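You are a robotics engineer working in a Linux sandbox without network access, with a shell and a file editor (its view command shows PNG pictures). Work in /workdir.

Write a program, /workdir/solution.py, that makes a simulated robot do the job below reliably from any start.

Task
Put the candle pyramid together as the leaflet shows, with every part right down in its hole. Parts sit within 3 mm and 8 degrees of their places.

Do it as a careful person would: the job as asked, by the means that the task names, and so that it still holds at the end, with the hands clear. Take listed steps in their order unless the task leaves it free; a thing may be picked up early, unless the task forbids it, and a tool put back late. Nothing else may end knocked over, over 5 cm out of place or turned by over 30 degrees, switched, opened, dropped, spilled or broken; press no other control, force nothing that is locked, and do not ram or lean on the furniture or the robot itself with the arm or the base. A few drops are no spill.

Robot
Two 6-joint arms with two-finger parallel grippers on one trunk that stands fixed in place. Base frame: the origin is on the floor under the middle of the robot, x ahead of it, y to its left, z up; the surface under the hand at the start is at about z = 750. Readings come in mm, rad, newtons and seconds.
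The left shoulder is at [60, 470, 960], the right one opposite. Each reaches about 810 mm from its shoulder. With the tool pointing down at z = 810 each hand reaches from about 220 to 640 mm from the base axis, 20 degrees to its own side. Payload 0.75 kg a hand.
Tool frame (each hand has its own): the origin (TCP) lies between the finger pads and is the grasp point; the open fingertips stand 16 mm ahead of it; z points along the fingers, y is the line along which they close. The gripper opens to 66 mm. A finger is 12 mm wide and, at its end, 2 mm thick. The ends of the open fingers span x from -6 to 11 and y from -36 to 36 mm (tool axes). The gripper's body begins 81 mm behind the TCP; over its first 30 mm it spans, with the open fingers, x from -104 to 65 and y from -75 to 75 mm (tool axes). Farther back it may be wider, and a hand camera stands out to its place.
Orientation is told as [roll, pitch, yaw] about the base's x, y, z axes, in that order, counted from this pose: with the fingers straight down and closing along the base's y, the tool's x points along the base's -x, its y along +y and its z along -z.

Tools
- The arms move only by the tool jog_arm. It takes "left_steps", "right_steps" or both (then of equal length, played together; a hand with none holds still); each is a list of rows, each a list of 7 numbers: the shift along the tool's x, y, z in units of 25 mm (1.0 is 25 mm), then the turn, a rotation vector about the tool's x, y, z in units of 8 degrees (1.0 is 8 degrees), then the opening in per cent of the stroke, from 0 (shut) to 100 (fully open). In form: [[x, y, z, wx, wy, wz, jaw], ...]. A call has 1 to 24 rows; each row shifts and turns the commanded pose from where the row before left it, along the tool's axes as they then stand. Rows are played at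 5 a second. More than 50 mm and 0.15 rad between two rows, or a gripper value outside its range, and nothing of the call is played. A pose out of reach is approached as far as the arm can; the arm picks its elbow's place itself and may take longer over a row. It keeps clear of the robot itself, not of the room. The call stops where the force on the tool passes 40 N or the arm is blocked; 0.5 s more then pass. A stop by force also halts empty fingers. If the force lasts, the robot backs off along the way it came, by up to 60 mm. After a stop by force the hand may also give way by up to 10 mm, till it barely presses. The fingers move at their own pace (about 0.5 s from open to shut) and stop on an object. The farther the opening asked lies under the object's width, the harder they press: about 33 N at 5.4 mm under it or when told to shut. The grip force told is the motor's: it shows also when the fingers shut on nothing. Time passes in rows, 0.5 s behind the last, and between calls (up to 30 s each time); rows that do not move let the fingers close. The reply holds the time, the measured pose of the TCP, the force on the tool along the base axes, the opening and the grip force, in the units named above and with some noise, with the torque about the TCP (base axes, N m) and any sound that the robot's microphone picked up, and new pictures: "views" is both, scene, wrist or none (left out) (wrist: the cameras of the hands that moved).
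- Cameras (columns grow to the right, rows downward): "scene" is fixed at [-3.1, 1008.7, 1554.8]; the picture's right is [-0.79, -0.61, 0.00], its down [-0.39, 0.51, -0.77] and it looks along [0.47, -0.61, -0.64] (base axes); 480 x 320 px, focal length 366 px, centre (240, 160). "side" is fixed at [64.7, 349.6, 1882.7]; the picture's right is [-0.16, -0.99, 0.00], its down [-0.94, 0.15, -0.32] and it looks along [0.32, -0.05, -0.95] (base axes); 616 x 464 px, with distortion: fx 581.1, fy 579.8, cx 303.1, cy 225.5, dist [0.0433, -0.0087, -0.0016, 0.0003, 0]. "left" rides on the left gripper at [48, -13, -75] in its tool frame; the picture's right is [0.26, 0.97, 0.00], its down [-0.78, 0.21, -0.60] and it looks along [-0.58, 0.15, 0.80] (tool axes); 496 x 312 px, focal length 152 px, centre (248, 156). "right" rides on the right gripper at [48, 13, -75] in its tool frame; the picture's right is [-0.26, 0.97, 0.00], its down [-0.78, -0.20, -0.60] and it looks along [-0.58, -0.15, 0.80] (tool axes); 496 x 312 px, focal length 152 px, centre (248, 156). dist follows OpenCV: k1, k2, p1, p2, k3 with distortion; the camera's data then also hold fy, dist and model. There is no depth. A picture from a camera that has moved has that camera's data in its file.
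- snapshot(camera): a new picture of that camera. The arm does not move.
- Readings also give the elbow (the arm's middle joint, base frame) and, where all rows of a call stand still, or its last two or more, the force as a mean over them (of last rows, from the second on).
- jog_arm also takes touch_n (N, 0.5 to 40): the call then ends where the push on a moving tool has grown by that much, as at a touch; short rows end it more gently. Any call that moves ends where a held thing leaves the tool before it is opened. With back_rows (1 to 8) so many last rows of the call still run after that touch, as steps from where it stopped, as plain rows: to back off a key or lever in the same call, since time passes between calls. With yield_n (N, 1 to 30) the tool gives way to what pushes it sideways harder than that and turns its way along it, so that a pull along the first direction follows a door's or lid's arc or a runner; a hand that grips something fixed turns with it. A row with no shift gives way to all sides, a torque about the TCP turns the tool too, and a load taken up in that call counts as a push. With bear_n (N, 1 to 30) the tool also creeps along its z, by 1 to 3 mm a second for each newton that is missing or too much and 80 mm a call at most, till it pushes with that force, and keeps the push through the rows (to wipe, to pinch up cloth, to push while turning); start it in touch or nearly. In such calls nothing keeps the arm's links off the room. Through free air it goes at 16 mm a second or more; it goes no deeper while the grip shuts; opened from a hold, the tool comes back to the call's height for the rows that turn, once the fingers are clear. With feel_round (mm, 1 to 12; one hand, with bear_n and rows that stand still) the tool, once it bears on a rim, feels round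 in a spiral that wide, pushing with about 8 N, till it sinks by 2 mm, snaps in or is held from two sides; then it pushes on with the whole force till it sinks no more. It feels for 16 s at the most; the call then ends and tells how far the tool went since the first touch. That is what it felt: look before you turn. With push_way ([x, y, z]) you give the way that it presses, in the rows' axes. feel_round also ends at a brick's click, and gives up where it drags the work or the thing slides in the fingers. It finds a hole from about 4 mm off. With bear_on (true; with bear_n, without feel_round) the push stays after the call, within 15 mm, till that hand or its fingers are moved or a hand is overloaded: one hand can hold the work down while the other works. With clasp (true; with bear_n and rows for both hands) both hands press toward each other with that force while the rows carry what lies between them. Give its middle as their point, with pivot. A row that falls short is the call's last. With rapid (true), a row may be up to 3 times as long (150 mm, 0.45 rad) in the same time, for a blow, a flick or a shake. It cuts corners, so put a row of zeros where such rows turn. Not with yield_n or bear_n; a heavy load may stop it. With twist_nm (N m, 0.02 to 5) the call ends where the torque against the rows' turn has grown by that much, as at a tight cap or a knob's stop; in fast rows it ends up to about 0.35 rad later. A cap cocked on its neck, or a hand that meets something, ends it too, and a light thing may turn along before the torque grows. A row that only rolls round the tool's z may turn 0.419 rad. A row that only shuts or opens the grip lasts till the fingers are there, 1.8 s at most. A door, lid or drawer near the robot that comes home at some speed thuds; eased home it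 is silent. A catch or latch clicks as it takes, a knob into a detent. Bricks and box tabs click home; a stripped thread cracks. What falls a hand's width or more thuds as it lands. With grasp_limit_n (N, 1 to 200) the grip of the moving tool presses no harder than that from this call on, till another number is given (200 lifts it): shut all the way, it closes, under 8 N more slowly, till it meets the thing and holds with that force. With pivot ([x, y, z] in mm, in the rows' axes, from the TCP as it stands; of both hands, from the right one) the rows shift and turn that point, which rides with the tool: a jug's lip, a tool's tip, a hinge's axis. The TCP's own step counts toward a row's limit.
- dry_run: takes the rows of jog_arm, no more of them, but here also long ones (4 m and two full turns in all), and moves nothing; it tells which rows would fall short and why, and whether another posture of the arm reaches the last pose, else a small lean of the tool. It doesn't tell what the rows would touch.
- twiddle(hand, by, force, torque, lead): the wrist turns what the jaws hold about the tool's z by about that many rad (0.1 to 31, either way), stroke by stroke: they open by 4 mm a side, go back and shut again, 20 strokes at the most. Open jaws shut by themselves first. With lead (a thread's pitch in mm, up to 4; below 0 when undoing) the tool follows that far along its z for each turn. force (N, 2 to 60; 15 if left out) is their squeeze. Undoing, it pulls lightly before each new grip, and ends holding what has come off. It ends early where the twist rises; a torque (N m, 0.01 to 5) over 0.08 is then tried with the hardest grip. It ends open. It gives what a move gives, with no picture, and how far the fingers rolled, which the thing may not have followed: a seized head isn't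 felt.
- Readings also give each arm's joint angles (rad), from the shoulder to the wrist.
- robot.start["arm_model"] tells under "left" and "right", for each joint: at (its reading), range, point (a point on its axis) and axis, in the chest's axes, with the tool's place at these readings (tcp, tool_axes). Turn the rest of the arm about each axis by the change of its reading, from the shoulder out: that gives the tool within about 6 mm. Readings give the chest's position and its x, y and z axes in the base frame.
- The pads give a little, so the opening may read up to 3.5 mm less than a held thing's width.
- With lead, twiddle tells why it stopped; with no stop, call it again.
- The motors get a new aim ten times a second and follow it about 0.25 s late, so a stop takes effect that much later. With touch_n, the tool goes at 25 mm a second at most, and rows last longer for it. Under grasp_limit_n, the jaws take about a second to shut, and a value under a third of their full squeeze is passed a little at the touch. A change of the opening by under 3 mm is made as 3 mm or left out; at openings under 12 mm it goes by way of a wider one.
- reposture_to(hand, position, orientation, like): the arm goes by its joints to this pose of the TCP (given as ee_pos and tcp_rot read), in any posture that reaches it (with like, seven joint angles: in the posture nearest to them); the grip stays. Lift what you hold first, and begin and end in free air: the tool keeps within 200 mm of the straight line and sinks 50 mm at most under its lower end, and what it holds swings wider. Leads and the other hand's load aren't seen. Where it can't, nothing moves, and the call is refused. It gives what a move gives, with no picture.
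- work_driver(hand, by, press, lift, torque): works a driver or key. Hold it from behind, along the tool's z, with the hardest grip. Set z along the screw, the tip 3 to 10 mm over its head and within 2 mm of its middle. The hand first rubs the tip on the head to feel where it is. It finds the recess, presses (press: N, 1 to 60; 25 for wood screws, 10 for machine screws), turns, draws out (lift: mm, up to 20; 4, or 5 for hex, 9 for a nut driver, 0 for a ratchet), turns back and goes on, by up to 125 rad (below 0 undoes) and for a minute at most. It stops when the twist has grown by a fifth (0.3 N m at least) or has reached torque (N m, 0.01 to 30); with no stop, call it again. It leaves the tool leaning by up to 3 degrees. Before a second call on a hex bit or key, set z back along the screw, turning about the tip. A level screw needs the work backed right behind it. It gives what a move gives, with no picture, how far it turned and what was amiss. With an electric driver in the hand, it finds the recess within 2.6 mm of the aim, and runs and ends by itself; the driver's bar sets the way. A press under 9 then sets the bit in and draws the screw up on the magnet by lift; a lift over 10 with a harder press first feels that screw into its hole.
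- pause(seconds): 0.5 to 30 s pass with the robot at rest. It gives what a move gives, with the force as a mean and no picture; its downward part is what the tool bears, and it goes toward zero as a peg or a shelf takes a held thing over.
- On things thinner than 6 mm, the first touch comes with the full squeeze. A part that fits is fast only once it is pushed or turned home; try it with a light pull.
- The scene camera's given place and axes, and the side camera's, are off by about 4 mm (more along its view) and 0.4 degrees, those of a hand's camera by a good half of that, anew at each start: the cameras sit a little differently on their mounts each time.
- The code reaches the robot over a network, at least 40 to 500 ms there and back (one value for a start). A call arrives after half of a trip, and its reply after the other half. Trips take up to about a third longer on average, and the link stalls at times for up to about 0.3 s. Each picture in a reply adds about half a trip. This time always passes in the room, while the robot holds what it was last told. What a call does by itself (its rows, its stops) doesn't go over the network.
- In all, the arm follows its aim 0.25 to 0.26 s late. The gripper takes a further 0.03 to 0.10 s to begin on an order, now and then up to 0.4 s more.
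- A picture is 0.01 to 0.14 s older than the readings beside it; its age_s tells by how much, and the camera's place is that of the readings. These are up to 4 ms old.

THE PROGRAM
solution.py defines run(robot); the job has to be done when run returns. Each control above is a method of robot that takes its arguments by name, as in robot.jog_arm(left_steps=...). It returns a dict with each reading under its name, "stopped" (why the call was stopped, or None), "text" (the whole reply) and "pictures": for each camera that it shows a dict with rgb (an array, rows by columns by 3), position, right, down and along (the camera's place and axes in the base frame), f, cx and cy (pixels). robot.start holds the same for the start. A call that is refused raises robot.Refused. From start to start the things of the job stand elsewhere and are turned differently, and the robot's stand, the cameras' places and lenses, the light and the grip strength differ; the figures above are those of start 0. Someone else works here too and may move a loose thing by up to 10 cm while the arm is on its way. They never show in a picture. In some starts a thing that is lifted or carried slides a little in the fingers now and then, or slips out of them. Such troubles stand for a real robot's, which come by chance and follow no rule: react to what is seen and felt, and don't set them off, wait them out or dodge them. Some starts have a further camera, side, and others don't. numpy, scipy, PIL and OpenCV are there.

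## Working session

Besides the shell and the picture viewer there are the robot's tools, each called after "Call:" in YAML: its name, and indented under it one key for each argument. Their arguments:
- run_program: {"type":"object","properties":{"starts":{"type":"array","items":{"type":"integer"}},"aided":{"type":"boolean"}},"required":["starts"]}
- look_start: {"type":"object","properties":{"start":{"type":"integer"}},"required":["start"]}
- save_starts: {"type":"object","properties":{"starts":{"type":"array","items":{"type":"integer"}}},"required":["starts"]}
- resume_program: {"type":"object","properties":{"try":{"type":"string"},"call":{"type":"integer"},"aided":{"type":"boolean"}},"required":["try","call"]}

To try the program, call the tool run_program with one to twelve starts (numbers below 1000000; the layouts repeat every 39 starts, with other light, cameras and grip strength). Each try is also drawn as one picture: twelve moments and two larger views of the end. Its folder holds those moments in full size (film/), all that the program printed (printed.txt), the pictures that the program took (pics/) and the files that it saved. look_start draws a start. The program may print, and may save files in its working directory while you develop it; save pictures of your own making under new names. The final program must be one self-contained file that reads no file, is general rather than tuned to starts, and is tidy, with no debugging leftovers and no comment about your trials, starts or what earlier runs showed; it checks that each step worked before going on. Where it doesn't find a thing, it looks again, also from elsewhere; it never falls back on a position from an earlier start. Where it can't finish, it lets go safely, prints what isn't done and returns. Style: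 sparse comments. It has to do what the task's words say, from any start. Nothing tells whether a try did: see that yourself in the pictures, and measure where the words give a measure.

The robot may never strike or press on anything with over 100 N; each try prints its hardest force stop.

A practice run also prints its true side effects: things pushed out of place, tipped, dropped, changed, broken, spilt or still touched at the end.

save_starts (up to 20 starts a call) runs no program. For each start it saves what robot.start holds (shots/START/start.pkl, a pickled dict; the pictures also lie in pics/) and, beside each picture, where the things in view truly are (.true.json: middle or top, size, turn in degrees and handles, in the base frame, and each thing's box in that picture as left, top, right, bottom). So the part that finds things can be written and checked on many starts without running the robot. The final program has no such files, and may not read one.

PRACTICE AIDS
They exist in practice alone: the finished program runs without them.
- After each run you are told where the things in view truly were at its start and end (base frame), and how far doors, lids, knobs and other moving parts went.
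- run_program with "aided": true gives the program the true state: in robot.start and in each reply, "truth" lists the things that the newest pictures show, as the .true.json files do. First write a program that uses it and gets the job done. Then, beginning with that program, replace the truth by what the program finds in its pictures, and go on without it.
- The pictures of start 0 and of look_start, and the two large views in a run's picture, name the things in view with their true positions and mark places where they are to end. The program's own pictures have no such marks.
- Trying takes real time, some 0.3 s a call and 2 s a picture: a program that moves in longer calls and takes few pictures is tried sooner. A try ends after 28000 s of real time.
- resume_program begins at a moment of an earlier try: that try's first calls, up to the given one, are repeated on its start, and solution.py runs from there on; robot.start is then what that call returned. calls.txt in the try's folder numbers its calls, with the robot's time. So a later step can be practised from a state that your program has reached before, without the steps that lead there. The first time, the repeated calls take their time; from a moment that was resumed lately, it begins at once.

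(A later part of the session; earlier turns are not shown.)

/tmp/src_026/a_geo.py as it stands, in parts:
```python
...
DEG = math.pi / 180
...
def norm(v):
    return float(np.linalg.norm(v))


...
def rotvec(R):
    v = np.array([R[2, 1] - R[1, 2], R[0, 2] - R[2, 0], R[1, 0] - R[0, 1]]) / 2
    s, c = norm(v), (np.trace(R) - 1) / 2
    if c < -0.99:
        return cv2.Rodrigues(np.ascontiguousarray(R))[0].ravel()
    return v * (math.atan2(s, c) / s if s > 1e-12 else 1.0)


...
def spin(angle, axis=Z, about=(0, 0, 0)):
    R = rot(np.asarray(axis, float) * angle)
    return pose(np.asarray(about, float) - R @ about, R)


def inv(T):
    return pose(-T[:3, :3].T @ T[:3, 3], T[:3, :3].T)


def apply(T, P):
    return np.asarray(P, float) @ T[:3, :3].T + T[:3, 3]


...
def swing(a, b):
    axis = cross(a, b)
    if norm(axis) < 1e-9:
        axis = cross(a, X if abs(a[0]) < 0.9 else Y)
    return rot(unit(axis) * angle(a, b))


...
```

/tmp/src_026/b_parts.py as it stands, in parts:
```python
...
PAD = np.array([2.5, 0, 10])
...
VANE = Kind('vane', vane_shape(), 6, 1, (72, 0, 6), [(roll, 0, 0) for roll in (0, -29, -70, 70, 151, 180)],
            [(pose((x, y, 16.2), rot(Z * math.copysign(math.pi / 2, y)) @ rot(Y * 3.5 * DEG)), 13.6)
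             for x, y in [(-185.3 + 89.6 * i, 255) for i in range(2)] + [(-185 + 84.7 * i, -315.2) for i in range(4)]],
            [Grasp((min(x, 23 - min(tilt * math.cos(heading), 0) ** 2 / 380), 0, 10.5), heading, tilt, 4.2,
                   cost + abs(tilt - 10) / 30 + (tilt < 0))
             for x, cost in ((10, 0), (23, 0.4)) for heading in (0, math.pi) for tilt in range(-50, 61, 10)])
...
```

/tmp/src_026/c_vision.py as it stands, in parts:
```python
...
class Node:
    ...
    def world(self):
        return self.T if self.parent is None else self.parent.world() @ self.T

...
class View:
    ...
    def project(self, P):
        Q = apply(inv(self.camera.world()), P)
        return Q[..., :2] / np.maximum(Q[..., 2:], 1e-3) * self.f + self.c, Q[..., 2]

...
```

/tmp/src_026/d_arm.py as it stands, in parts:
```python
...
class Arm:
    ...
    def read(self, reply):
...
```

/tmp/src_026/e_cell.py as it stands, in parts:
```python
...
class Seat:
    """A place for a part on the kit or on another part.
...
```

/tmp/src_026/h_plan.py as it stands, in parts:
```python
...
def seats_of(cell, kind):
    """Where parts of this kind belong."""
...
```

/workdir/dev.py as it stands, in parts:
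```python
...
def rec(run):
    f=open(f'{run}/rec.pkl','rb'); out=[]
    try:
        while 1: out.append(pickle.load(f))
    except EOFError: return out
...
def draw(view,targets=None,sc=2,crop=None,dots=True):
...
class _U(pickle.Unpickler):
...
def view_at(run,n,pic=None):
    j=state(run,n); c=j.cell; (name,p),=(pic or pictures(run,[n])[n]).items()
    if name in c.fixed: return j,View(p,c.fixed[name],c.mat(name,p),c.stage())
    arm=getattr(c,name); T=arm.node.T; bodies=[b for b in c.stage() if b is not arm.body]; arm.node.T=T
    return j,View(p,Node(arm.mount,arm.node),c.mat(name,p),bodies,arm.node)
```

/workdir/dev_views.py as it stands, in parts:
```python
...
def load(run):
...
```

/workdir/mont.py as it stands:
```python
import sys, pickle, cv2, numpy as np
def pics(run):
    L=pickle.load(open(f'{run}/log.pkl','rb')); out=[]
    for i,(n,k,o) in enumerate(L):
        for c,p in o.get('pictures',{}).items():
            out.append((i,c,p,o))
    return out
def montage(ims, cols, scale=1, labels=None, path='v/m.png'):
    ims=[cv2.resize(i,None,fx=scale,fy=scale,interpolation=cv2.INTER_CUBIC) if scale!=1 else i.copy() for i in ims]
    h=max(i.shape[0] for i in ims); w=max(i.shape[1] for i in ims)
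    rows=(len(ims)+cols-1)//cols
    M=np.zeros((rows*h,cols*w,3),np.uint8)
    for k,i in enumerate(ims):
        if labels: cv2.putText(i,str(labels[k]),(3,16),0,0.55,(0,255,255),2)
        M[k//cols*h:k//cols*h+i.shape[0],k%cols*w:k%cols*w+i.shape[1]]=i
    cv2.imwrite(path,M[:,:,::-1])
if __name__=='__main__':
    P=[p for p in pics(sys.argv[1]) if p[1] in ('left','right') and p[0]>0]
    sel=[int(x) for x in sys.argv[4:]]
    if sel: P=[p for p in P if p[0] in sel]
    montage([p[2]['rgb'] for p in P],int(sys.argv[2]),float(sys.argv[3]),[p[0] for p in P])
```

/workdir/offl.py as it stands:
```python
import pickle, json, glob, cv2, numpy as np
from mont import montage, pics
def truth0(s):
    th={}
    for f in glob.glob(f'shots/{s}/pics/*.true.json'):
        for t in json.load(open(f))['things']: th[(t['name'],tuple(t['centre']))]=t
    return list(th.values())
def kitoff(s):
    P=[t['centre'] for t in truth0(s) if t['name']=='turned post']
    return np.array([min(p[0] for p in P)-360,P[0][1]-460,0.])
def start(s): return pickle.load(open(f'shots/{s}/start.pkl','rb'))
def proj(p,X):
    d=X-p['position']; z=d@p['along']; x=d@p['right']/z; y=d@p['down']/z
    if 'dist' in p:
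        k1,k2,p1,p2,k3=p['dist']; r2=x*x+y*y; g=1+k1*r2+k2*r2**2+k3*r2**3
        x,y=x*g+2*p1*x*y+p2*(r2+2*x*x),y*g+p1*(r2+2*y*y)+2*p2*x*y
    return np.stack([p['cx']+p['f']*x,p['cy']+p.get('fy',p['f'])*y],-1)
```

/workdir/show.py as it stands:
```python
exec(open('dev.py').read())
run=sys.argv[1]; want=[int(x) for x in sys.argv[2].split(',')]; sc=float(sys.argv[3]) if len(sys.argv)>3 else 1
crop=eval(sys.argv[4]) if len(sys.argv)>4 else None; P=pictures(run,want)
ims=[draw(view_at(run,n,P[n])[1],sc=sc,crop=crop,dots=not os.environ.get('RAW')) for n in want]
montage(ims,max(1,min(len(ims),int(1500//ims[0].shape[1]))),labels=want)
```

```bash
cd /workdir && grep "== take vane" runs/026_start*/trace.txt | awk '{ if ($8>15) print }' | cut -c1-150 | head -20
```

```text
runs/026_start42/trace.txt:1079 == take vane l [-13,-195,14] tilt 30 g [23,10] 10 tool 35 c 0.5 t 1802 wall 2945 406 base [-1,0.1]
runs/026_start48/trace.txt:396 == take vane r [-242,-355,5] tilt 29 g [10,10] 0 tool 29 c 2.6 t 688 wall 1498 262 base [-0.8,0.3]
runs/026_start51/trace.txt:756 == take vane l [-141,-200,15] tilt 31 g [23,10] 0 tool 31 c 0.8 t 1061 wall 1686 169 base [-0.7,-0.7]
runs/026_start51/trace.txt:988 == take vane l [-19,-195,15] tilt 28 g [23,10] 10 tool 33 c 0.5 t 1492 wall 2406 248 base [-0.5,-0.4]
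runs/026_start55/trace.txt:575 == take vane l [-252,289,6] tilt 29 g [10,10] 0 tool 29 c 0.5 t 818 wall 1598 353 base [-1,0.2]
runs/026_start60/trace.txt:1397 == take vane l [-191,256,26] tilt 28 g [23,11] 10 tool 35 c 0.9 t 2005 wall 3388 371 base [-0.2,0.7]
runs/026_start60/trace.txt:2150 == take vane l [-193,255,32] tilt 33 g [23,10] 0 tool 33 c 1.1 t 3028 wall 4924 465 base [0,0.8]
runs/026_start60/trace.txt:2157 == take vane l [-192,258,29] tilt 33 g [23,10] 0 tool 33 c 1 t 3039 wall 4935 466 base [0,0.6]
runs/026_start70/trace.txt:1052 == take vane l [-143,-197,15] tilt 30 g [23,10] 0 tool 30 c 0.6 t 1504 wall 2624 324 base [-0.9,0.1]
runs/026_start73/trace.txt:1208 == take vane l [-18,-195,16] tilt 28 g [23,10] 10 tool 34 c 1.9 t 2038 wall 3323 354 base [-1.2,0.2]
runs/026_start73/trace.txt:1222 == take vane l [-17,-195,15] tilt 30 g [22,10] 20 tool 41 c 3.1 t 2065 wall 3346 358 base [-1,0.1]
```

```bash
cd /workdir && grep snapshot runs/026_start70/calls.txt | awk '$1>1052 && $1<1075' | head -5; RAW=1 python show.py 026_start70 "1056,1059,1062" 3 "(120,10,370,180)"
```

```text
1058 1527.9 s snapshot
1062 1541.8 s snapshot
1065 1545.1 s snapshot
1068 1547.9 s snapshot
1071 1551.0 s snapshotTraceback (most recent call last):
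  File "/workdir/show.py", line 4, in <module>
    ims=[draw(view_at(run,n,P[n])[1],sc=sc,crop=crop,dots=not os.environ.get('RAW')) for n in want]
              ~~~~~~~^^^^^^^^^^^^
  File "<string>", line 74, in view_at
ValueError: not enough values to unpack (expected 1, got 0)
```

```bash
cd /workdir && RAW=1 python show.py 026_start70 "1058,1062,1065,1068" 3 "(120,10,370,180)"
```

```text
(no output)
```

View /workdir/v/m.png

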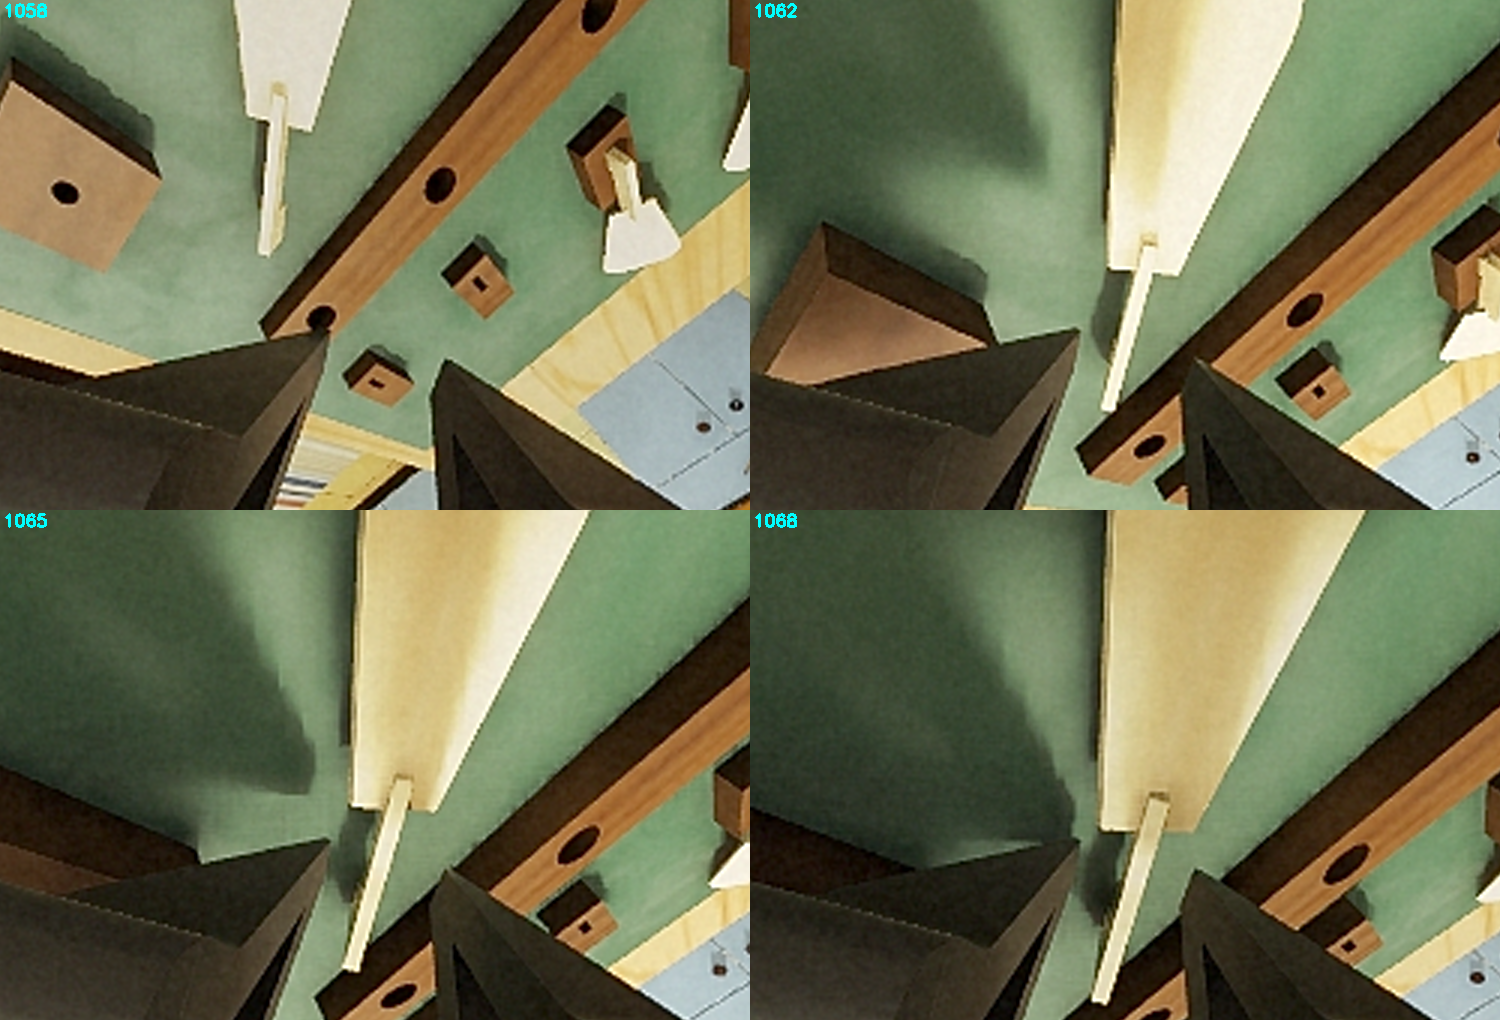

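```bash
cd /workdir && cat > t61.py <<'E'
exec(open('dev.py').read())
ims=[];labs=[]
for run,n in [('026_start48',843),('026_start48',847),('026_start48',795),('026_start60',1397+0)]+[(a,int(b)) for a,b in zip(sys.argv[1::2],sys.argv[2::2])]:
    try: j,v=view_at(run,n)
    except Exception as e: print(run,n,e); continue
    for p in j.cell.parts:
        if p.arm:
            uv=v.project(apply(p.node.world(),(0,0,-5)))[0]; c=(uv[0]-22,uv[1]-22,uv[0]+22,uv[1]+22)
            ims+= [draw(v,sc=8,crop=c,dots=False),draw(v,sc=8,crop=c)]; labs+=[n,n]
montage(ims,4,labels=labs)
E
python t61.py
```

```text
(no output)
```

View /workdir/v/m.png

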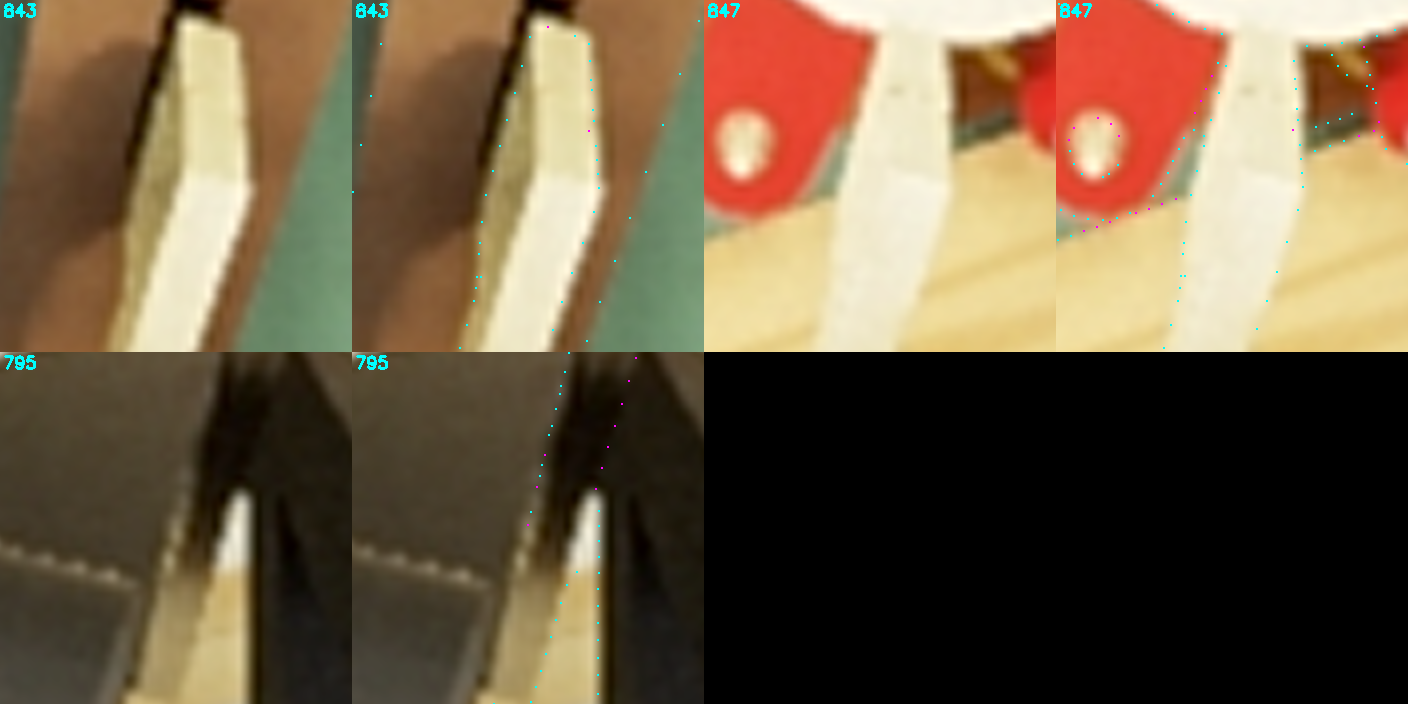

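```bash
cd /workdir && cat dev_trace.py | cut -c1-260 | head -70; ls -d runs/02[2-6]_* | wc -l
```

```text
import time as _T
_T0 = _T.time()
MOST_MISHAPS = 6
_LOG = []
def _say(*a):
    s = ' '.join(x if isinstance(x, str) else 'None' if x is None else np.array2string(np.round(np.asarray(x, float), 2 if np.ndim(x) == 0 else 1) + 0.0, separator=',', max_line_width=200, formatter={'all': lambda v: '%g' % v}) for x in a)
    s = '%d %s' % (getattr(_ROBOT[0], 'n', 0), s)
    _LOG.append(s)
    if type(_ROBOT[0]).__name__ != 'Replay':
        with open('trace.txt', 'a') as f: f.write(s + '\n')
_ROBOT = [None]
def _wrap(owner, name, after, before=None):
    f = owner[name] if isinstance(owner, dict) else getattr(owner, name)
    def g(*a, **k):
        if before: before(*a, **k)
        try: r = f(*a, **k)
        except Exception as e:
            if not hasattr(e, 'said'):
                import traceback
                e.said = 1; _say('! TROUBLE', str(e) if isinstance(e, Trouble) else traceback.format_exc(), 'in', '>'.join(x.name for x in traceback.extract_tb(e.__traceback__) if x.name != 'g'))
            raise
        if after: after(r, *a, **k)
        return r
    if isinstance(owner, dict): owner[name] = g
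    else: setattr(owner, name, g)
def _tilt(T): return angle(T[:3, 2], Z) / DEG
def _inhand(p, g):
    d = gap(grasp_now(p, g).T @ pose(PAD), g.T @ pose(PAD)); R = g.T[:3, :3]
    return np.r_[d[:3] @ R, d[3:] @ R / DEG]
def _obs(r, i, pressed=False):
    arc = i.arm.jacobian(i.arm.q, i.part.node.T[:3, 3])[:3, 1]; g = min(i.seat.gates or [0], key=lambda g: abs(g - r[2]))
    if not pressed and r[2] - g < 9: r = np.r_[(r + arc * (g - 0.5 - r[2]) / arc[2])[:2], r[2]]
    _say(' P' if pressed else ' o', r, 't', round(_tilt(i.part.node.world()), 1), 's', _S[-1], *(('off', i.offset[:2]) if i.offset.any() else ()))
_G = globals(); _S = [None]
_wrap(Cell, '__init__', None, lambda c, r: _ROBOT.__setitem__(0, r))
_wrap(Cell, 'call', lambda r, c, name, **k: r.get('stopped') and _say('! stopped', r['stopped']))
_wrap(Cell, 'look', lambda v, c, arm, *a, **k: None if v.sure else _say('! unsure look', v.score))
_wrap(Cell, 'forget', None, lambda c, p: _say('! forget', p.kind.name))
_wrap(_G, 'track', lambda r, *a, **k: _S.append(r))
_wrap(_G, 'take', lambda r, c, p, s: _say(' taken', 'w', s.arm.width, _inhand(p, s.grasp), 's', _S[-1]) if r else _say('! replan'),
      lambda c, p, s: _say('== take', p.kind.name, s.arm.side[0], (inv(c.kit.T) @ p.world())[:3, 3].round(), 'tilt', round(_tilt(p.world())), 'g', apply(s.grasp.T, PAD).round()[::2], round(_tilt(s.grasp.T @ spin(math.pi, X))), 'tool', round(180 - _tilt(s.T @ s
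_wrap(Insertion, 'observe', _obs)
_wrap(Insertion, 'sink', lambda r, i, h: _say(' sunk' if r else ' STUCK', i.miss()))
_wrap(Insertion, 'run', None, lambda i: _say('-- leave', 'final' if i.seat.final else 'relay', (inv(i.cell.kit.T) @ i.seat.world())[:3, 3].round(), 'tool', round(180 - _tilt(i.stance.T @ i.stance.grasp.T)), 'c', round(i.stance.cost, 1)))
_wrap(_G, 'seated', lambda r, c, v, p, s, strict=False: (r and len(v) > 2) or _say(' seated' if r else ' doubt' if strict else '! NOT SEATED', p.kind.name, p.world()[:3, 3] - s.world()[:3, 3], 't', round(_tilt(p.world()), 1), 's', _S[-1]))
_wrap(_G, 'drag', lambda r, c, s: _say('== dragged', c.kit.T[:2, 3], math.atan2(c.kit.T[1, 0], c.kit.T[0, 0]) / DEG), lambda c, s: _say('== drag', s, 'from', c.kit.T[:2, 3]))
_wrap(Job, 'survey', lambda r, j: _say('== survey', len(j.cell.parts), 'seated', sum(p.seat is not None for p in j.cell.parts)))
_wrap(_G, 'straighten', lambda r, c, p, t=0: _say('== straightened', lean(p), math.atan2(*p.world()[1::-1, 0]) / DEG), lambda c, p, t=0: _say('== straighten', p.kind.name, lean(p), 'turn', t / DEG, math.atan2(*p.world()[1::-1, 0]) / DEG))
_wrap(Job, 'audit', lambda r, j: _say('== audit', [lean(p) for p in j.cell.parts if p.kind in (CROSS, HUB) and p.seat], sum(p.seat is not None for p in j.cell.parts)))
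_wrap(Cell, 'check_kit', lambda r, c: r or _say('! kit moved', c.kit.T[:2, 3]))
for _n in ('step', 'recover'): _wrap(Job, _n, None)
for _n in ('put_away', 'let_go'): _wrap(Job, _n, None, lambda j, a, p, n=_n: _say('!', n))
26
```

```bash
cd /workdir && cat > t62.py <<'E'
import glob,re,numpy as np
num=lambda s: np.array(eval(s))
rows=[]
for d in sorted(glob.glob('runs/02[2-6]_*')):
    try: L=open(d+'/trace.txt').read().split('\n')
    except: continue
    cur=None
    for l in L:
        w=l.split()
        if len(w)<2: continue
        if w[1]=='==' :
            if cur and cur.get('P'): rows.append(cur)
            cur=dict(run=d[5:],n=w[0],arm=w[4],tilt=w[7],g=w[9],gt=w[10],P=[],ev='') if w[2:4]==['take','vane'] else None
        elif cur is not None:
            if w[1]=='--' and 'seat' not in cur: cur['seat']=w[3]; cur['at']=num(w[4]); cur['tool']=w[6]
            elif w[1]=='o' and not cur['P']: cur['o']=num(w[2])
            elif w[1]=='P': cur['P'].append(num(w[2])); cur['ev']+='p'
            elif w[1]=='sunk': cur['ev']+='+'
            elif w[1]=='STUCK': cur['ev']+='s'
    if cur and cur.get('P'): rows.append(cur)
print(len(rows), sum(r['ev']=='p+' for r in rows))
for r in rows:
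    if r['ev']!='p+': print(r['run'],r['n'],r['arm'],r['tilt'],r['g'],r['gt'],r['seat'],r['at'],r['o'],r['P'][0],r['ev'][:30])
from collections import Counter
print(Counter((r['g'],r['seat'],r['ev']=='p+') for r in rows))
print(np.histogram([r['P'][0][2] for r in rows if r['ev']=='p+' and r['seat']=='final'],np.arange(7,14,.5)))
E
python t62.py
```

```text
148 74
023_start22 1059 l 4 [23,10] 10 final [ -5  21 183] [ 0.2  0.  19.8] [ 1.  -0.1 13.4] pppsp
023_start22 1149 l 4 [23,10] 0 final [-15 -15 182] [-0.5  0.2 20. ] [ 0.8 -1.3  6.3] psp
023_start35 1059 l 4 [23,11] 30 final [ 10  20 183] [-0.1 -0.2 18.9] [ 0.2 -0.5 14.6] pppsp
023_start35 1129 l 3 [23,10] 40 final [-11 -20 183] [-0.2  0.3 18.8] [ 0.   0.1 14. ] pp+
023_start35 1292 l 1 [23,10] 0 final [-10  18 183] [-0.1 -0.3 21.6] [0.9 0.5 9.5] psp
023_start35 1416 l 5 [23,10] 0 final [-11 -20 182] [ 0.3 -0.1 19.2] [-0.9  0.4 10.6] psp
024_start0 930 l 4 [23,10] 10 final [ 12 -18 185] [-0.1 -0.1 19.8] [ 0.5 -1.3 12. ] psppsp
024_start0 1049 l 31 [23,11] 30 final [ 20   5 182] [ 0.4 -0.2 20.3] [-0.1  0.  11.1] psp
024_start0 1111 l 3 [23,11] 30 final [-10 -20 183] [ 0.1  0.1 19.1] [ 0.1  0.1 11.4] psp
024_start21 1589 l 3 [23,10] 0 final [-24  10 185] [-0.1  0.1 18.4] [ 0.5 -2.2 13.6] ppp+
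024_start21 1666 l 4 [23,10] 10 final [  1 -21 185] [-0.3  0.  19.6] [-0.7  0.2 11. ] pspppsp
024_start21 1838 l 4 [23,11] 50 final [  3 -22 185] [ 0.4 -0.5 19.9] [ 0.2 -0.8 13. ] pp+
024_start21 1927 r 4 [23,10] 40 final [-18 -13 183] [-0.4  0.3 19.6] [-1.3  0.4 15.5] pp+
024_start35 845 l 44 [23,10] 10 final [  0 -22 185] [ 0.4 -0.3 21.2] [ 0.8 -0.7  8.8] psp
024_start35 879 l 4 [23,11] 30 final [ 18  14 184] [-0.1 -0.3 20.6] [ 1.1 -0.2 12.2] psppsp
024_start35 959 l 3 [23,10] 40 final [ 19 -11 183] [ 0.3 -0.4 19. ] [ 0.3 -0.9 13.8] ppp+
024_start35 1022 r 3 [10,10] 10 relay [-185 -315   16] [ 0.4  0.1 18.3] [-0.4 -0.4 10. ] psp
024_start35 1084 l 4 [23,11] 30 final [ -1  22 183] [-0.2 -0.2 18.2] [-1.1  0.2 14.3] ppspp+
024_start35 1198 r 4 [10,10] 10 relay [-185 -315   16] [ 0.  -0.5 19.1] [-0.1 -0.4 11.3] psp
024_start35 1240 l 4 [23,10] 20 final [-18 -14 183] [-0.1  0.3 19.9] [-0.1  0.3 12.7] ppsp
025_start14 1030 l 4 [23,10] 40 final [ -4 -22 183] [-0.3  0.1 19.3] [-0.7 -0.1 14. ] pp+
025_start21 971 l 3 [23,10] 10 final [-10 -19 185] [ 0.3  0.5 19.8] [ 0.1  1.2 14. ] pp+
025_start21 1028 l 4 [10,10] 40 final [ 21   6 183] [-0.2 -0.3 19. ] [-0.3 -0.3 11.1] psp
025_start21 1242 r 3 [23,10] 40 final [-21 -10 185] [-0.4 -0.4 19.6] [-0.3  0.2  6.6] psp
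025_start21 1355 r 3 [10,10] 40 final [-17 -16 185] [-0.1  0.5 20.8] [0.6 1.3 5.8] psp
025_start22 710 l 4 [23,11] 30 final [  6 -20 184] [ 0.  -0.1 19.8] [-0.4  0.1 13.2] pp+
025_start22 772 l 4 [23,11] 50 final [ 14  17 184] [ 0.  -0.5 19.4] [ 0.1 -0.3 13. ] ppsp
025_start22 912 l 29 [23,10] 20 final [-16 -16 183] [ 0.6  0.1 19.9] [ 0.9  0.1 13.9] pp+
025_start26 836 l 4 [23,10] 10 final [ 14 -12 184] [ 0.2 -0.1 19.4] [ 0.9 -0.6 10.5] psppp+
025_start26 980 l 5 [23,11] 30 final [ 19  11 183] [ 0.   0.1 20.4] [ 0.2 -0.8 14.1] pp+
025_start26 1051 l 3 [23,10] 40 final [ -4 -20 183] [ 0.1 -0.3 18.5] [ 0.   0.1 14.4] ppp+
025_start26 1223 l 29 [23,10] 20 final [-21  -9 183] [ 0.2  0.4 19.9] [ 0.5  0.4 11.6] psp
025_start5 789 l 4 [23,10] 10 final [ 18  -7 185] [ 0.5  0.2 18.7] [ 0.7  0.  13.3] ppp+
025_start5 876 l 16 [23,10] 40 final [  2 -22 184] [-0.2  0.  20.1] [ 0.4  0.3 13.8] pp+
025_start5 923 l 4 [23,10] 40 final [ 15  15 183] [ 0.1 -0.3 19. ] [ 0.2 -0.6 14. ] pp+
025_start5 988 l 3 [23,10] 40 final [ -5  21 183] [ 0.1  0.1 18.9] [-0.6  0.4  9.4] ps
025_start5 1124 r 4 [10,11] 40 relay [-185 -315   16] [-0.2  0.  18.4] [ 0.2  0.4 13.3] pppppppppppppsp
025_start5 1394 l 2 [23,10] 10 final [ -5  21 183] [-0.5 -0.2 20.3] [-0.1 -0.6 13.4] ppsp
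025_start9 401 r 28 [10,10] 0 relay [-185 -315   16] [-0.3  0.  18.6] [-0.9 -0.5 12. ] pppsp
025_start9 932 l 3 [23,10] 20 final [ 19   9 184] [ 0.3  0.  19.9] [ 0.8 -0.7 13.8] pp+
025_start9 990 l 3 [23,11] 30 final [ -9 -18 184] [ 0.1  0.3 20.4] [-0.4  0.4 13.3] pp+
025_start9 1084 l 29 [23,10] 20 final [  4  25 183] [-0.3  0.  19.3] [ 0.2  0.2 13.5] pp+
026_start42 886 l 4 [23,10] 10 final [ 19  -7 184] [ 0.  -0.2 19.1] [0.3 0.  9.7] psp
026_start42 962 l 4 [23,10] 0 final [  2 -22 184] [ 0.3  0.1 19.9] [ 0.7  0.2 12.6] ppsppps
026_start42 1079 l 30 [23,10] 10 final [ -4  22 183] [ 0.1 -0.1 19.3] [ 0.3 -0.1 14.7] pppppppppp+
026_start48 811 l 4 [23,10] 10 final [ 14 -11 185] [-0.4  0.1 19.4] [ 0.1  0.3 13.1] ppspppsppspppppspppsppppppsppp
026_start51 618 l 4 [23,10] 10 final [ 12 -17 184] [-0.4  0.  21.1] [-1.1  0.5 13.3] ppspppsp
026_start55 1091 l 4 [23,10] 20 final [ -6 -20 183] [-0.2  0.1 20.3] [-0.4  0.2 14.2] pp+
026_start55 1139 l 4 [23,10] 40 final [ -1  24 183] [-0.2 -0.1 20.4] [ 0.  -0.7 13.9] ppp+
026_start60 930 l 4 [23,10] 40 final [  8 -19 184] [ 0.2  0.5 20.2] [ 0.6 -0.3 14.4] ppp+
026_start60 1025 l 3 [23,10] 40 final [ 12  18 183] [ 0.1  0.1 19.5] [ 0.  -0.8 15.4] pppppppppppppsp
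026_start60 1430 r 4 [10,10] 0 relay [-185 -315   16] [-0.1 -0.5 17.9] [ 0.  -0.2 11.7] pp+
026_start60 1467 l 2 [23,11] 30 final [-13 -17 183] [-0.2 -0.2 19.9] [-0.8 -0.5 14.4] ppppppppppppp+
026_start60 1702 l 4 [23,10] 0 final [ -8  19 183] [ 0.3  0.  18.9] [ 0.5 -0.4 14.8] pppppppppppsp
026_start60 1866 r 4 [10,10] 0 relay [-185 -315   16] [-0.5 -0.1 18.9] [-0.5 -0.3 12.6] pp+
026_start60 1916 l 3 [23,10] 40 final [ -8 -17 183] [ 0.4 -0.3 19.8] [ 0.8 -0.8 14.9] pppppppppppppsp
026_start60 2157 l 33 [23,10] 0 final [-12 -18 182] [ 0.1  0.4 20.5] [-4.2  0.4  6.2] psp
026_start64 832 l 2 [23,10] 0 final [ -7 -19 185] [-0.1 -0.1 17.9] [-0.7 -0.2 13.4] ppp+
026_start64 897 l 3 [23,11] 50 final [ 17   9 184] [ 0.2  0.1 19.9] [0.3 0.  8.5] psp
026_start64 936 l 3 [23,11] 30 final [ 13 -12 184] [-0.1  0.1 20.1] [ 0.3 -0.9 13.3] ppp+
026_start64 1022 l 3 [23,11] 30 final [  1  24 183] [ 0.5 -0.3 20.1] [ 0.3 -0.4 14.2] pp+
026_start68 961 l 4 [23,10] 40 final [  5  20 183] [ 0.  -0.3 19. ] [0.2 0.  9.6] psp
026_start70 772 l 4 [23,10] 10 final [ 19  -7 184] [-0.1  0.2 19.8] [ 0.   0.2 14.3] ppppppp+
026_start70 921 l 4 [23,11] 30 final [  3 -21 183] [ 0.3  0.1 19.3] [ 0.4 -0.3 13.8] pp+
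026_start70 960 l 3 [23,10] 40 final [ 15  15 183] [-0.4  0.3 19.4] [-0.4  0.1  8.8] ps
026_start70 1255 l 3 [23,10] 10 final [-16 -14 183] [ 0.3  0.2 19.6] [ 0.1 -0.1 10.3] psp
026_start72 602 l 4 [23,10] 10 final [ 18 -10 185] [-0.1 -0.4 19.8] [-0.2 -0.8 13.8] ppppp+
026_start72 719 l 4 [23,10] 0 final [-24   5 183] [ 0.3 -0.4 20.2] [-0.3  0.  10.3] psp
026_start72 852 l 4 [23,11] 30 final [-19 -17 183] [ 0.4  0.4 19.4] [ 0.3  0.1 14.3] ppsp
026_start73 884 l 4 [23,10] 10 final [ 13 -16 184] [ 0  0 21] [-0.2  0.  12.4] psppp+
026_start73 976 l 4 [23,10] 40 final [ 19   5 183] [ 0.4  0.2 20.3] [ 0.3  0.2 14.8] pp+
026_start73 1017 l 4 [23,11] 50 final [ -9 -20 183] [-0.1  0.4 20.2] [-0.1  0.4 14.8] pp+
026_start73 1110 l 3 [10,11] 30 final [  6  20 183] [-0.3 -0.1 18.9] [-0.2 -0.3 14.8] pp+
026_start73 1222 l 30 [22,10] 20 final [-22  -3 183] [-0.2  0.3 19.8] [-0.3 -0.4 10.7] psp
Counter({('[23,10]', 'final', True): 50, ('[23,10]', 'final', False): 47, ('[23,11]', 'final', False): 17, ('[10,10]', 'relay', True): 16, ('[10,10]', 'relay', False): 5, ('[23,11]', 'final', True): 4, ('[10,10]', 'final', True): 2, ('[10,10]', 'final', False): 2, ('[10,11]', 'final', True): 2, ('[10,11]', 'relay', False): 1, ('[10,11]', 'final', False): 1, ('[22,10]', 'final', False): 1})
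(array([ 0,  1,  5,  0, 12,  7,  7, 15,  6,  3,  1,  0,  0]), array([ 7. ,  7.5,  8. ,  8.5,  9. ,  9.5, 10. , 10.5, 11. , 11.5, 12. ,
       12.5, 13. , 13.5]))
```

```bash
cd /workdir && cat > t63.py <<'E'
exec(open('dev.py').read())
import io
out=[]
for d in sorted(glob.glob('runs/026_*')):
    L=[l.split() for l in open(d+'/trace.txt').read().split('\n') if l]
    want={}; cur=None
    for w in L:
        if w[1]=='==': cur=dict(run=d[5:],n=int(w[0]),ev=[]) if w[2:4]==['take','vane'] else None; cur and out.append(cur)
        elif cur is not None and w[1] in 'oP': e=dict(k=w[1],n=int(w[0])); cur['ev'].append(e); want[e['n']]=e
        elif cur is not None and w[1] in('sunk','STUCK'): cur['ev'].append(dict(k=w[1],n=int(w[0]),z=eval(w[2])[2]))
        elif cur is not None and w[1]=='!' and 'put_away' in w: cur=None
    g=open(d+'/states.pkl','rb')
    while 1:
        try: n,st,bb=pickle.load(g)
        except EOFError: break
        if n in want and not st:
            c=_U(io.BytesIO(bb)).load().cell; e=want[n]
            p=next((p for p in c.parts if p.arm),None)
            if p is None: continue
            T=p.node.world(); seats=seats_of(c,VANE)+[Seat(spin(1, rotvec(swing(U[:3, 2], Z)), apply(U, -8 * Z)) @ U,[h],c.kit) for U,h in VANE.holders]
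            s=min(seats,key=lambda s:norm(s.world()[:3,3]-T[:3,3])); R=inv(s.world())@T
            e.update(tip=apply(R,(0,0,-15))+(0,0,15-s.gates[0]+0),rot=rotvec(R[:3,:3])/DEG,final=s.final,pad=apply(inv(p.node.T),PAD),cam=apply(inv(p.node.T),p.arm.mount[:3,3]),T=T,S=s.world(),q=p.arm.q,arm=p.arm.side)
    f=open(d+'/rec.pkl','rb')
    for n in range(max(want,default=0)+1):
        o=pickle.load(f)[2]
        if n in want and 'T' in want[n]:
            e=want[n]; m=apply(e['T'],VANE.shape.middle); tr=[t for t in o['truth'] if 'vane' in t['name'] and norm(np.array(t['centre'])-m)<30]
            e['true']=tr[0] if tr else None
pickle.dump(out,open('/tmp/vp.pkl','wb'))
E
python t63.py; cat > t64.py <<'E'
exec(open('dev.py').read())
out=pickle.load(open('/tmp/vp.pkl','rb'))
rows=[]
for c in out:
    ev=c['ev']; P=[i for i,e in enumerate(ev) if e['k']=='P' and 'tip' in e]
    if not P: continue
    o,p=ev[P[0]-1],ev[P[0]]
    if not p['final']: continue
    tt=lambda e:(e.get('true') or {}).get('tilt',0) if e.get('true') else None
    rows.append((p['tip'][2]+15,'%-12s %4d pad %2d cam %4d,%3d,%3d o %5.1f %5.1f P %5.1f %5.1f z %5.1f rot %5.1f %5.1f %5.1f  tt %s %s %s'%(c['run'],c['n'],p['pad'][0],*p['cam'],*o['tip'][:2],*p['tip'][:2],p['tip'][2],*p['rot'],tt(o),tt(p),''.join({'o':'','P':'p','sunk':'+','STUCK':'s'}[e['k']] for e in ev)[:12])))
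for _,r in sorted(rows): print(r)
E
python t64.py
```

```text
026_start60  2157 pad 22 cam  -24,-12, 98 o  -0.7   0.2 P   1.8  -3.7 z  -8.8 rot  -0.2   1.6   0.1  tt None None psp
026_start73   845 pad 23 cam   67, 11, 96 o  -0.4  -0.3 P   0.2   0.3 z  -7.3 rot   0.1  -0.9   0.0  tt 1 1 p+
026_start60   862 pad 22 cam   71, 14, 97 o  -0.3   0.5 P   0.1   0.2 z  -6.7 rot  -0.3  -1.3   0.4  tt 1 1 p+
026_start64  1138 pad  9 cam    5, 16,103 o  -0.2  -0.2 P  -0.2  -0.5 z  -6.7 rot  -1.0   0.3   0.8  tt None None p+
026_start55   966 pad 22 cam  -35,-11, 83 o   0.0   0.0 P   0.1  -0.2 z  -6.6 rot  -0.2   1.1  -0.2  tt 0 2 p+
026_start64   897 pad 22 cam  -67,-14, 30 o   0.3  -0.2 P   0.2   0.0 z  -6.5 rot   0.7   0.5   0.4  tt None None psp
026_start70   960 pad 22 cam  -65,-11, 44 o  -0.1   0.5 P  -0.3   0.6 z  -6.1 rot   1.3   0.4  -0.4  tt None None ps
026_start68   926 pad 23 cam   67, 13, 93 o   0.4   0.3 P   0.4  -0.3 z  -5.8 rot  -0.7  -0.6   0.1  tt 1 2 p+
026_start72   763 pad 22 cam  -18,-11, 95 o  -0.0  -0.4 P   0.0   0.6 z  -5.7 rot   0.4   0.6  -0.2  tt 1 1 p+
026_start51   826 pad 22 cam  -57, -9, 59 o   0.5  -0.1 P   0.4  -0.2 z  -5.7 rot  -0.9  -0.4   1.9  tt None None p+
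026_start64   794 pad 22 cam   64, 15, 93 o   0.2   0.3 P  -0.2   0.3 z  -5.6 rot   0.1  -0.6  -0.3  tt 1 1 p+
026_start51   756 pad 23 cam   68, 11, 93 o   0.1  -0.1 P   0.4   0.4 z  -5.5 rot   0.8  -0.4   0.1  tt 1 1 p+
026_start68   961 pad 22 cam  -64,-12, 43 o  -0.5  -0.1 P  -0.0   0.0 z  -5.3 rot   0.2   0.5   0.0  tt None None psp
026_start42   886 pad 23 cam  -35,-14, 85 o   0.2  -0.2 P   0.1   0.1 z  -5.3 rot  -0.0   0.9   1.0  tt 1 1 psp
026_start70   886 pad 24 cam   71, 12, 92 o  -0.4   0.5 P   0.9   0.2 z  -5.3 rot  -0.2  -0.9   0.5  tt 1 2 p+
026_start55  1250 pad 23 cam  -34,-11, 84 o   0.1  -0.1 P   0.4  -0.3 z  -5.1 rot  -0.5  -0.1  -0.0  tt None None p+
026_start70  1052 pad 22 cam   67, 12, 93 o   0.3   1.1 P   1.0   0.8 z  -5.1 rot   1.2  -0.9  -1.4  tt None None p+
026_start70  1136 pad 22 cam  -47,-10, 72 o  -0.2  -0.4 P   0.5   1.1 z  -5.1 rot   0.7   1.0  -0.2  tt None None p+
026_start72   806 pad 22 cam  -32,-10, 87 o  -0.0   0.3 P   0.1  -0.2 z  -5.0 rot  -0.4   0.0  -0.2  tt None None p+
026_start51   795 pad 22 cam  -34,-10, 84 o  -0.0  -0.7 P   0.3  -0.0 z  -4.7 rot  -0.0   1.1   1.3  tt 1 1 p+
026_start72   719 pad 23 cam   64, 11, 95 o  -0.8   0.4 P   0.3   0.2 z  -4.7 rot   0.5  -0.4  -0.3  tt 1 1 psp
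026_start70  1255 pad 22 cam  -36,-10, 85 o  -0.4   0.1 P   0.0   0.1 z  -4.7 rot  -0.2  -0.3   0.3  tt None None psp
026_start72   924 pad 10 cam    2, 11,104 o   0.4  -0.2 P   0.4  -0.3 z  -4.5 rot  -0.1   0.1   0.1  tt None None p+
026_start51   988 pad 22 cam   81, 11, 85 o   0.1  -0.4 P  -0.3  -0.3 z  -4.5 rot  -0.5   1.2  -0.2  tt None None p+
026_start42  1253 pad 22 cam  -46,-13, 75 o   0.2   0.3 P  -0.1  -0.3 z  -4.4 rot  -1.0   0.6   0.3  tt None None p+
026_start51   893 pad 22 cam  -35, -9, 84 o  -0.2   0.2 P  -0.1   0.7 z  -4.4 rot   0.3   0.6  -0.1  tt None None p+
026_start73  1222 pad 21 cam   87, 11, 80 o   0.2  -0.4 P   0.5   0.1 z  -4.3 rot  -1.1  -0.9   2.3  tt None None psp
026_start68   849 pad 22 cam  -56,-12, 58 o   0.0  -0.2 P   0.5  -0.0 z  -4.3 rot   0.2  -0.1   0.1  tt 1 1 p+
026_start60  1397 pad 23 cam   -8,-12,104 o  -0.1  -0.6 P  -0.2   0.5 z  -4.3 rot   0.3   0.3  -0.0  tt None None p+
026_start55  1052 pad 23 cam  -33,-11, 85 o   0.5   0.3 P   0.8   0.5 z  -4.2 rot   0.0   0.1  -0.0  tt 1 1 p+
026_start42   928 pad 22 cam   66, 15, 95 o  -0.2  -0.1 P   0.3   0.4 z  -4.0 rot  -0.1  -0.5  -0.0  tt 1 1 p+
026_start60   898 pad 22 cam  -40,-12, 88 o   0.4  -0.5 P   0.2   0.5 z  -3.6 rot   0.0   0.5   0.1  tt 1 0 p+
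026_start68  1046 pad  9 cam  -59,-11, 73 o  -0.2   0.2 P   0.1   0.4 z  -3.6 rot   0.3   0.4   0.3  tt None None p+
026_start48   773 pad 23 cam   67, 10, 93 o   0.2  -0.3 P  -0.2   0.1 z  -3.6 rot   0.1  -0.9  -0.1  tt 1 1 p+
026_start68   896 pad 23 cam   67, 13, 91 o   0.4   0.3 P   0.5  -0.0 z  -3.4 rot   0.2  -0.6  -0.5  tt 0 1 p+
026_start68  1158 pad 23 cam  -34,-12, 84 o   0.1  -0.3 P   0.3  -0.2 z  -3.4 rot  -0.4   0.5   0.1  tt None None p+
026_start55  1018 pad 23 cam   61, 12, 97 o   0.1   0.6 P   0.7   0.7 z  -3.1 rot   0.2  -1.0   0.4  tt 1 1 p+
026_start73   884 pad 23 cam  -35,-10, 86 o   0.1   0.1 P  -0.2  -0.1 z  -2.6 rot  -0.1   0.5  -0.4  tt 4 5 psppp+
026_start42   962 pad 22 cam  -24,-14, 93 o  -0.0   0.3 P  -0.2   0.7 z  -2.4 rot  -0.0   0.3  -0.1  tt 3 4 ppsppps
026_start48   811 pad 23 cam  -34, -9, 84 o  -0.2  -0.1 P  -0.1   0.3 z  -1.9 rot   0.2   0.0  -0.2  tt 0 1 ppspppsppspp
026_start64   936 pad 22 cam  -55,-13, 62 o   0.1  -0.1 P   0.9  -0.6 z  -1.7 rot   0.2  -0.5   0.1  tt 1 1 ppp+
026_start51   618 pad 22 cam  -35,-10, 84 o  -0.1  -0.4 P  -1.2  -0.7 z  -1.6 rot  -0.6   1.0  -0.0  tt 2 4 ppspppsp
026_start64   832 pad 23 cam   65, 15, 93 o   0.1   0.1 P   0.3  -0.7 z  -1.6 rot   0.2  -0.0   0.1  tt 1 1 ppp+
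026_start64  1022 pad 23 cam   20, 15,103 o  -0.4  -0.7 P  -0.4  -0.4 z  -0.8 rot  -0.5  -0.0  -0.1  tt None None pp+
026_start55  1091 pad 21 cam  -47,-11, 73 o  -0.1  -0.2 P  -0.3  -0.6 z  -0.8 rot  -0.5   0.4   0.1  tt None None pp+
026_start72   852 pad 22 cam  -55,-10, 64 o  -0.7   0.1 P  -0.4   0.1 z  -0.7 rot   0.1  -0.1   0.1  tt None None ppsp
026_start70   772 pad 24 cam  -31, -9, 87 o   0.0   0.1 P  -0.1   0.1 z  -0.7 rot   0.1   0.2   0.0  tt 2 2 ppppppp+
026_start60  1467 pad 23 cam   22, 14,110 o   0.3  -0.1 P   0.8  -0.5 z  -0.6 rot  -0.2   0.4  -0.5  tt None None pppppppppppp
026_start60   930 pad 23 cam  -67,-13, 52 o  -0.3   0.6 P   0.6   0.5 z  -0.6 rot  -0.0  -0.3   0.1  tt 0 1 ppp+
026_start70   921 pad 23 cam  -57,-10, 59 o  -0.0   0.4 P  -0.5   0.2 z  -0.4 rot   0.2  -0.0   0.2  tt 1 2 pp+
026_start72   602 pad 23 cam  -32,-11, 86 o   0.2  -0.5 P  -0.2  -1.1 z  -0.3 rot  -0.6   0.2   0.1  tt 1 1 ppppp+
026_start55  1139 pad 23 cam  -63,-11, 43 o  -0.3   0.0 P  -1.8  -0.2 z  -0.3 rot   0.1  -0.6  -0.2  tt None None ppp+
026_start42  1079 pad 22 cam   80, 15, 87 o   0.1  -0.0 P  -0.0  -0.1 z  -0.3 rot   0.1   0.4   0.2  tt 1 0 pppppppppp+
026_start73   976 pad 22 cam  -66,-10, 46 o   0.5   0.2 P   0.4   0.2 z  -0.2 rot   0.4  -0.3  -0.2  tt 1 0 pp+
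026_start73  1017 pad 22 cam  -70,-11, 34 o  -0.3  -0.0 P  -0.2  -0.3 z  -0.2 rot   0.1  -0.8   0.7  tt None None pp+
026_start73  1110 pad  7 cam    0, 10,110 o  -0.1   0.3 P  -0.3   0.1 z  -0.2 rot  -0.2  -0.1  -0.2  tt None None pp+
026_start60  1702 pad 23 cam   71, 13, 98 o  -0.5  -0.2 P  -0.7  -0.2 z  -0.2 rot  -0.2  -0.5  -0.2  tt None None ppppppppppps
026_start60  1916 pad 23 cam  -69,-12, 50 o   0.2   0.9 P   0.4   1.4 z  -0.1 rot   0.4  -1.0  -0.0  tt None None pppppppppppp
026_start60  1025 pad 22 cam  -70,-13, 48 o   0.2  -0.2 P  -0.6  -0.5 z   0.4 rot  -0.3  -0.6   0.2  tt None None pppppppppppp
```

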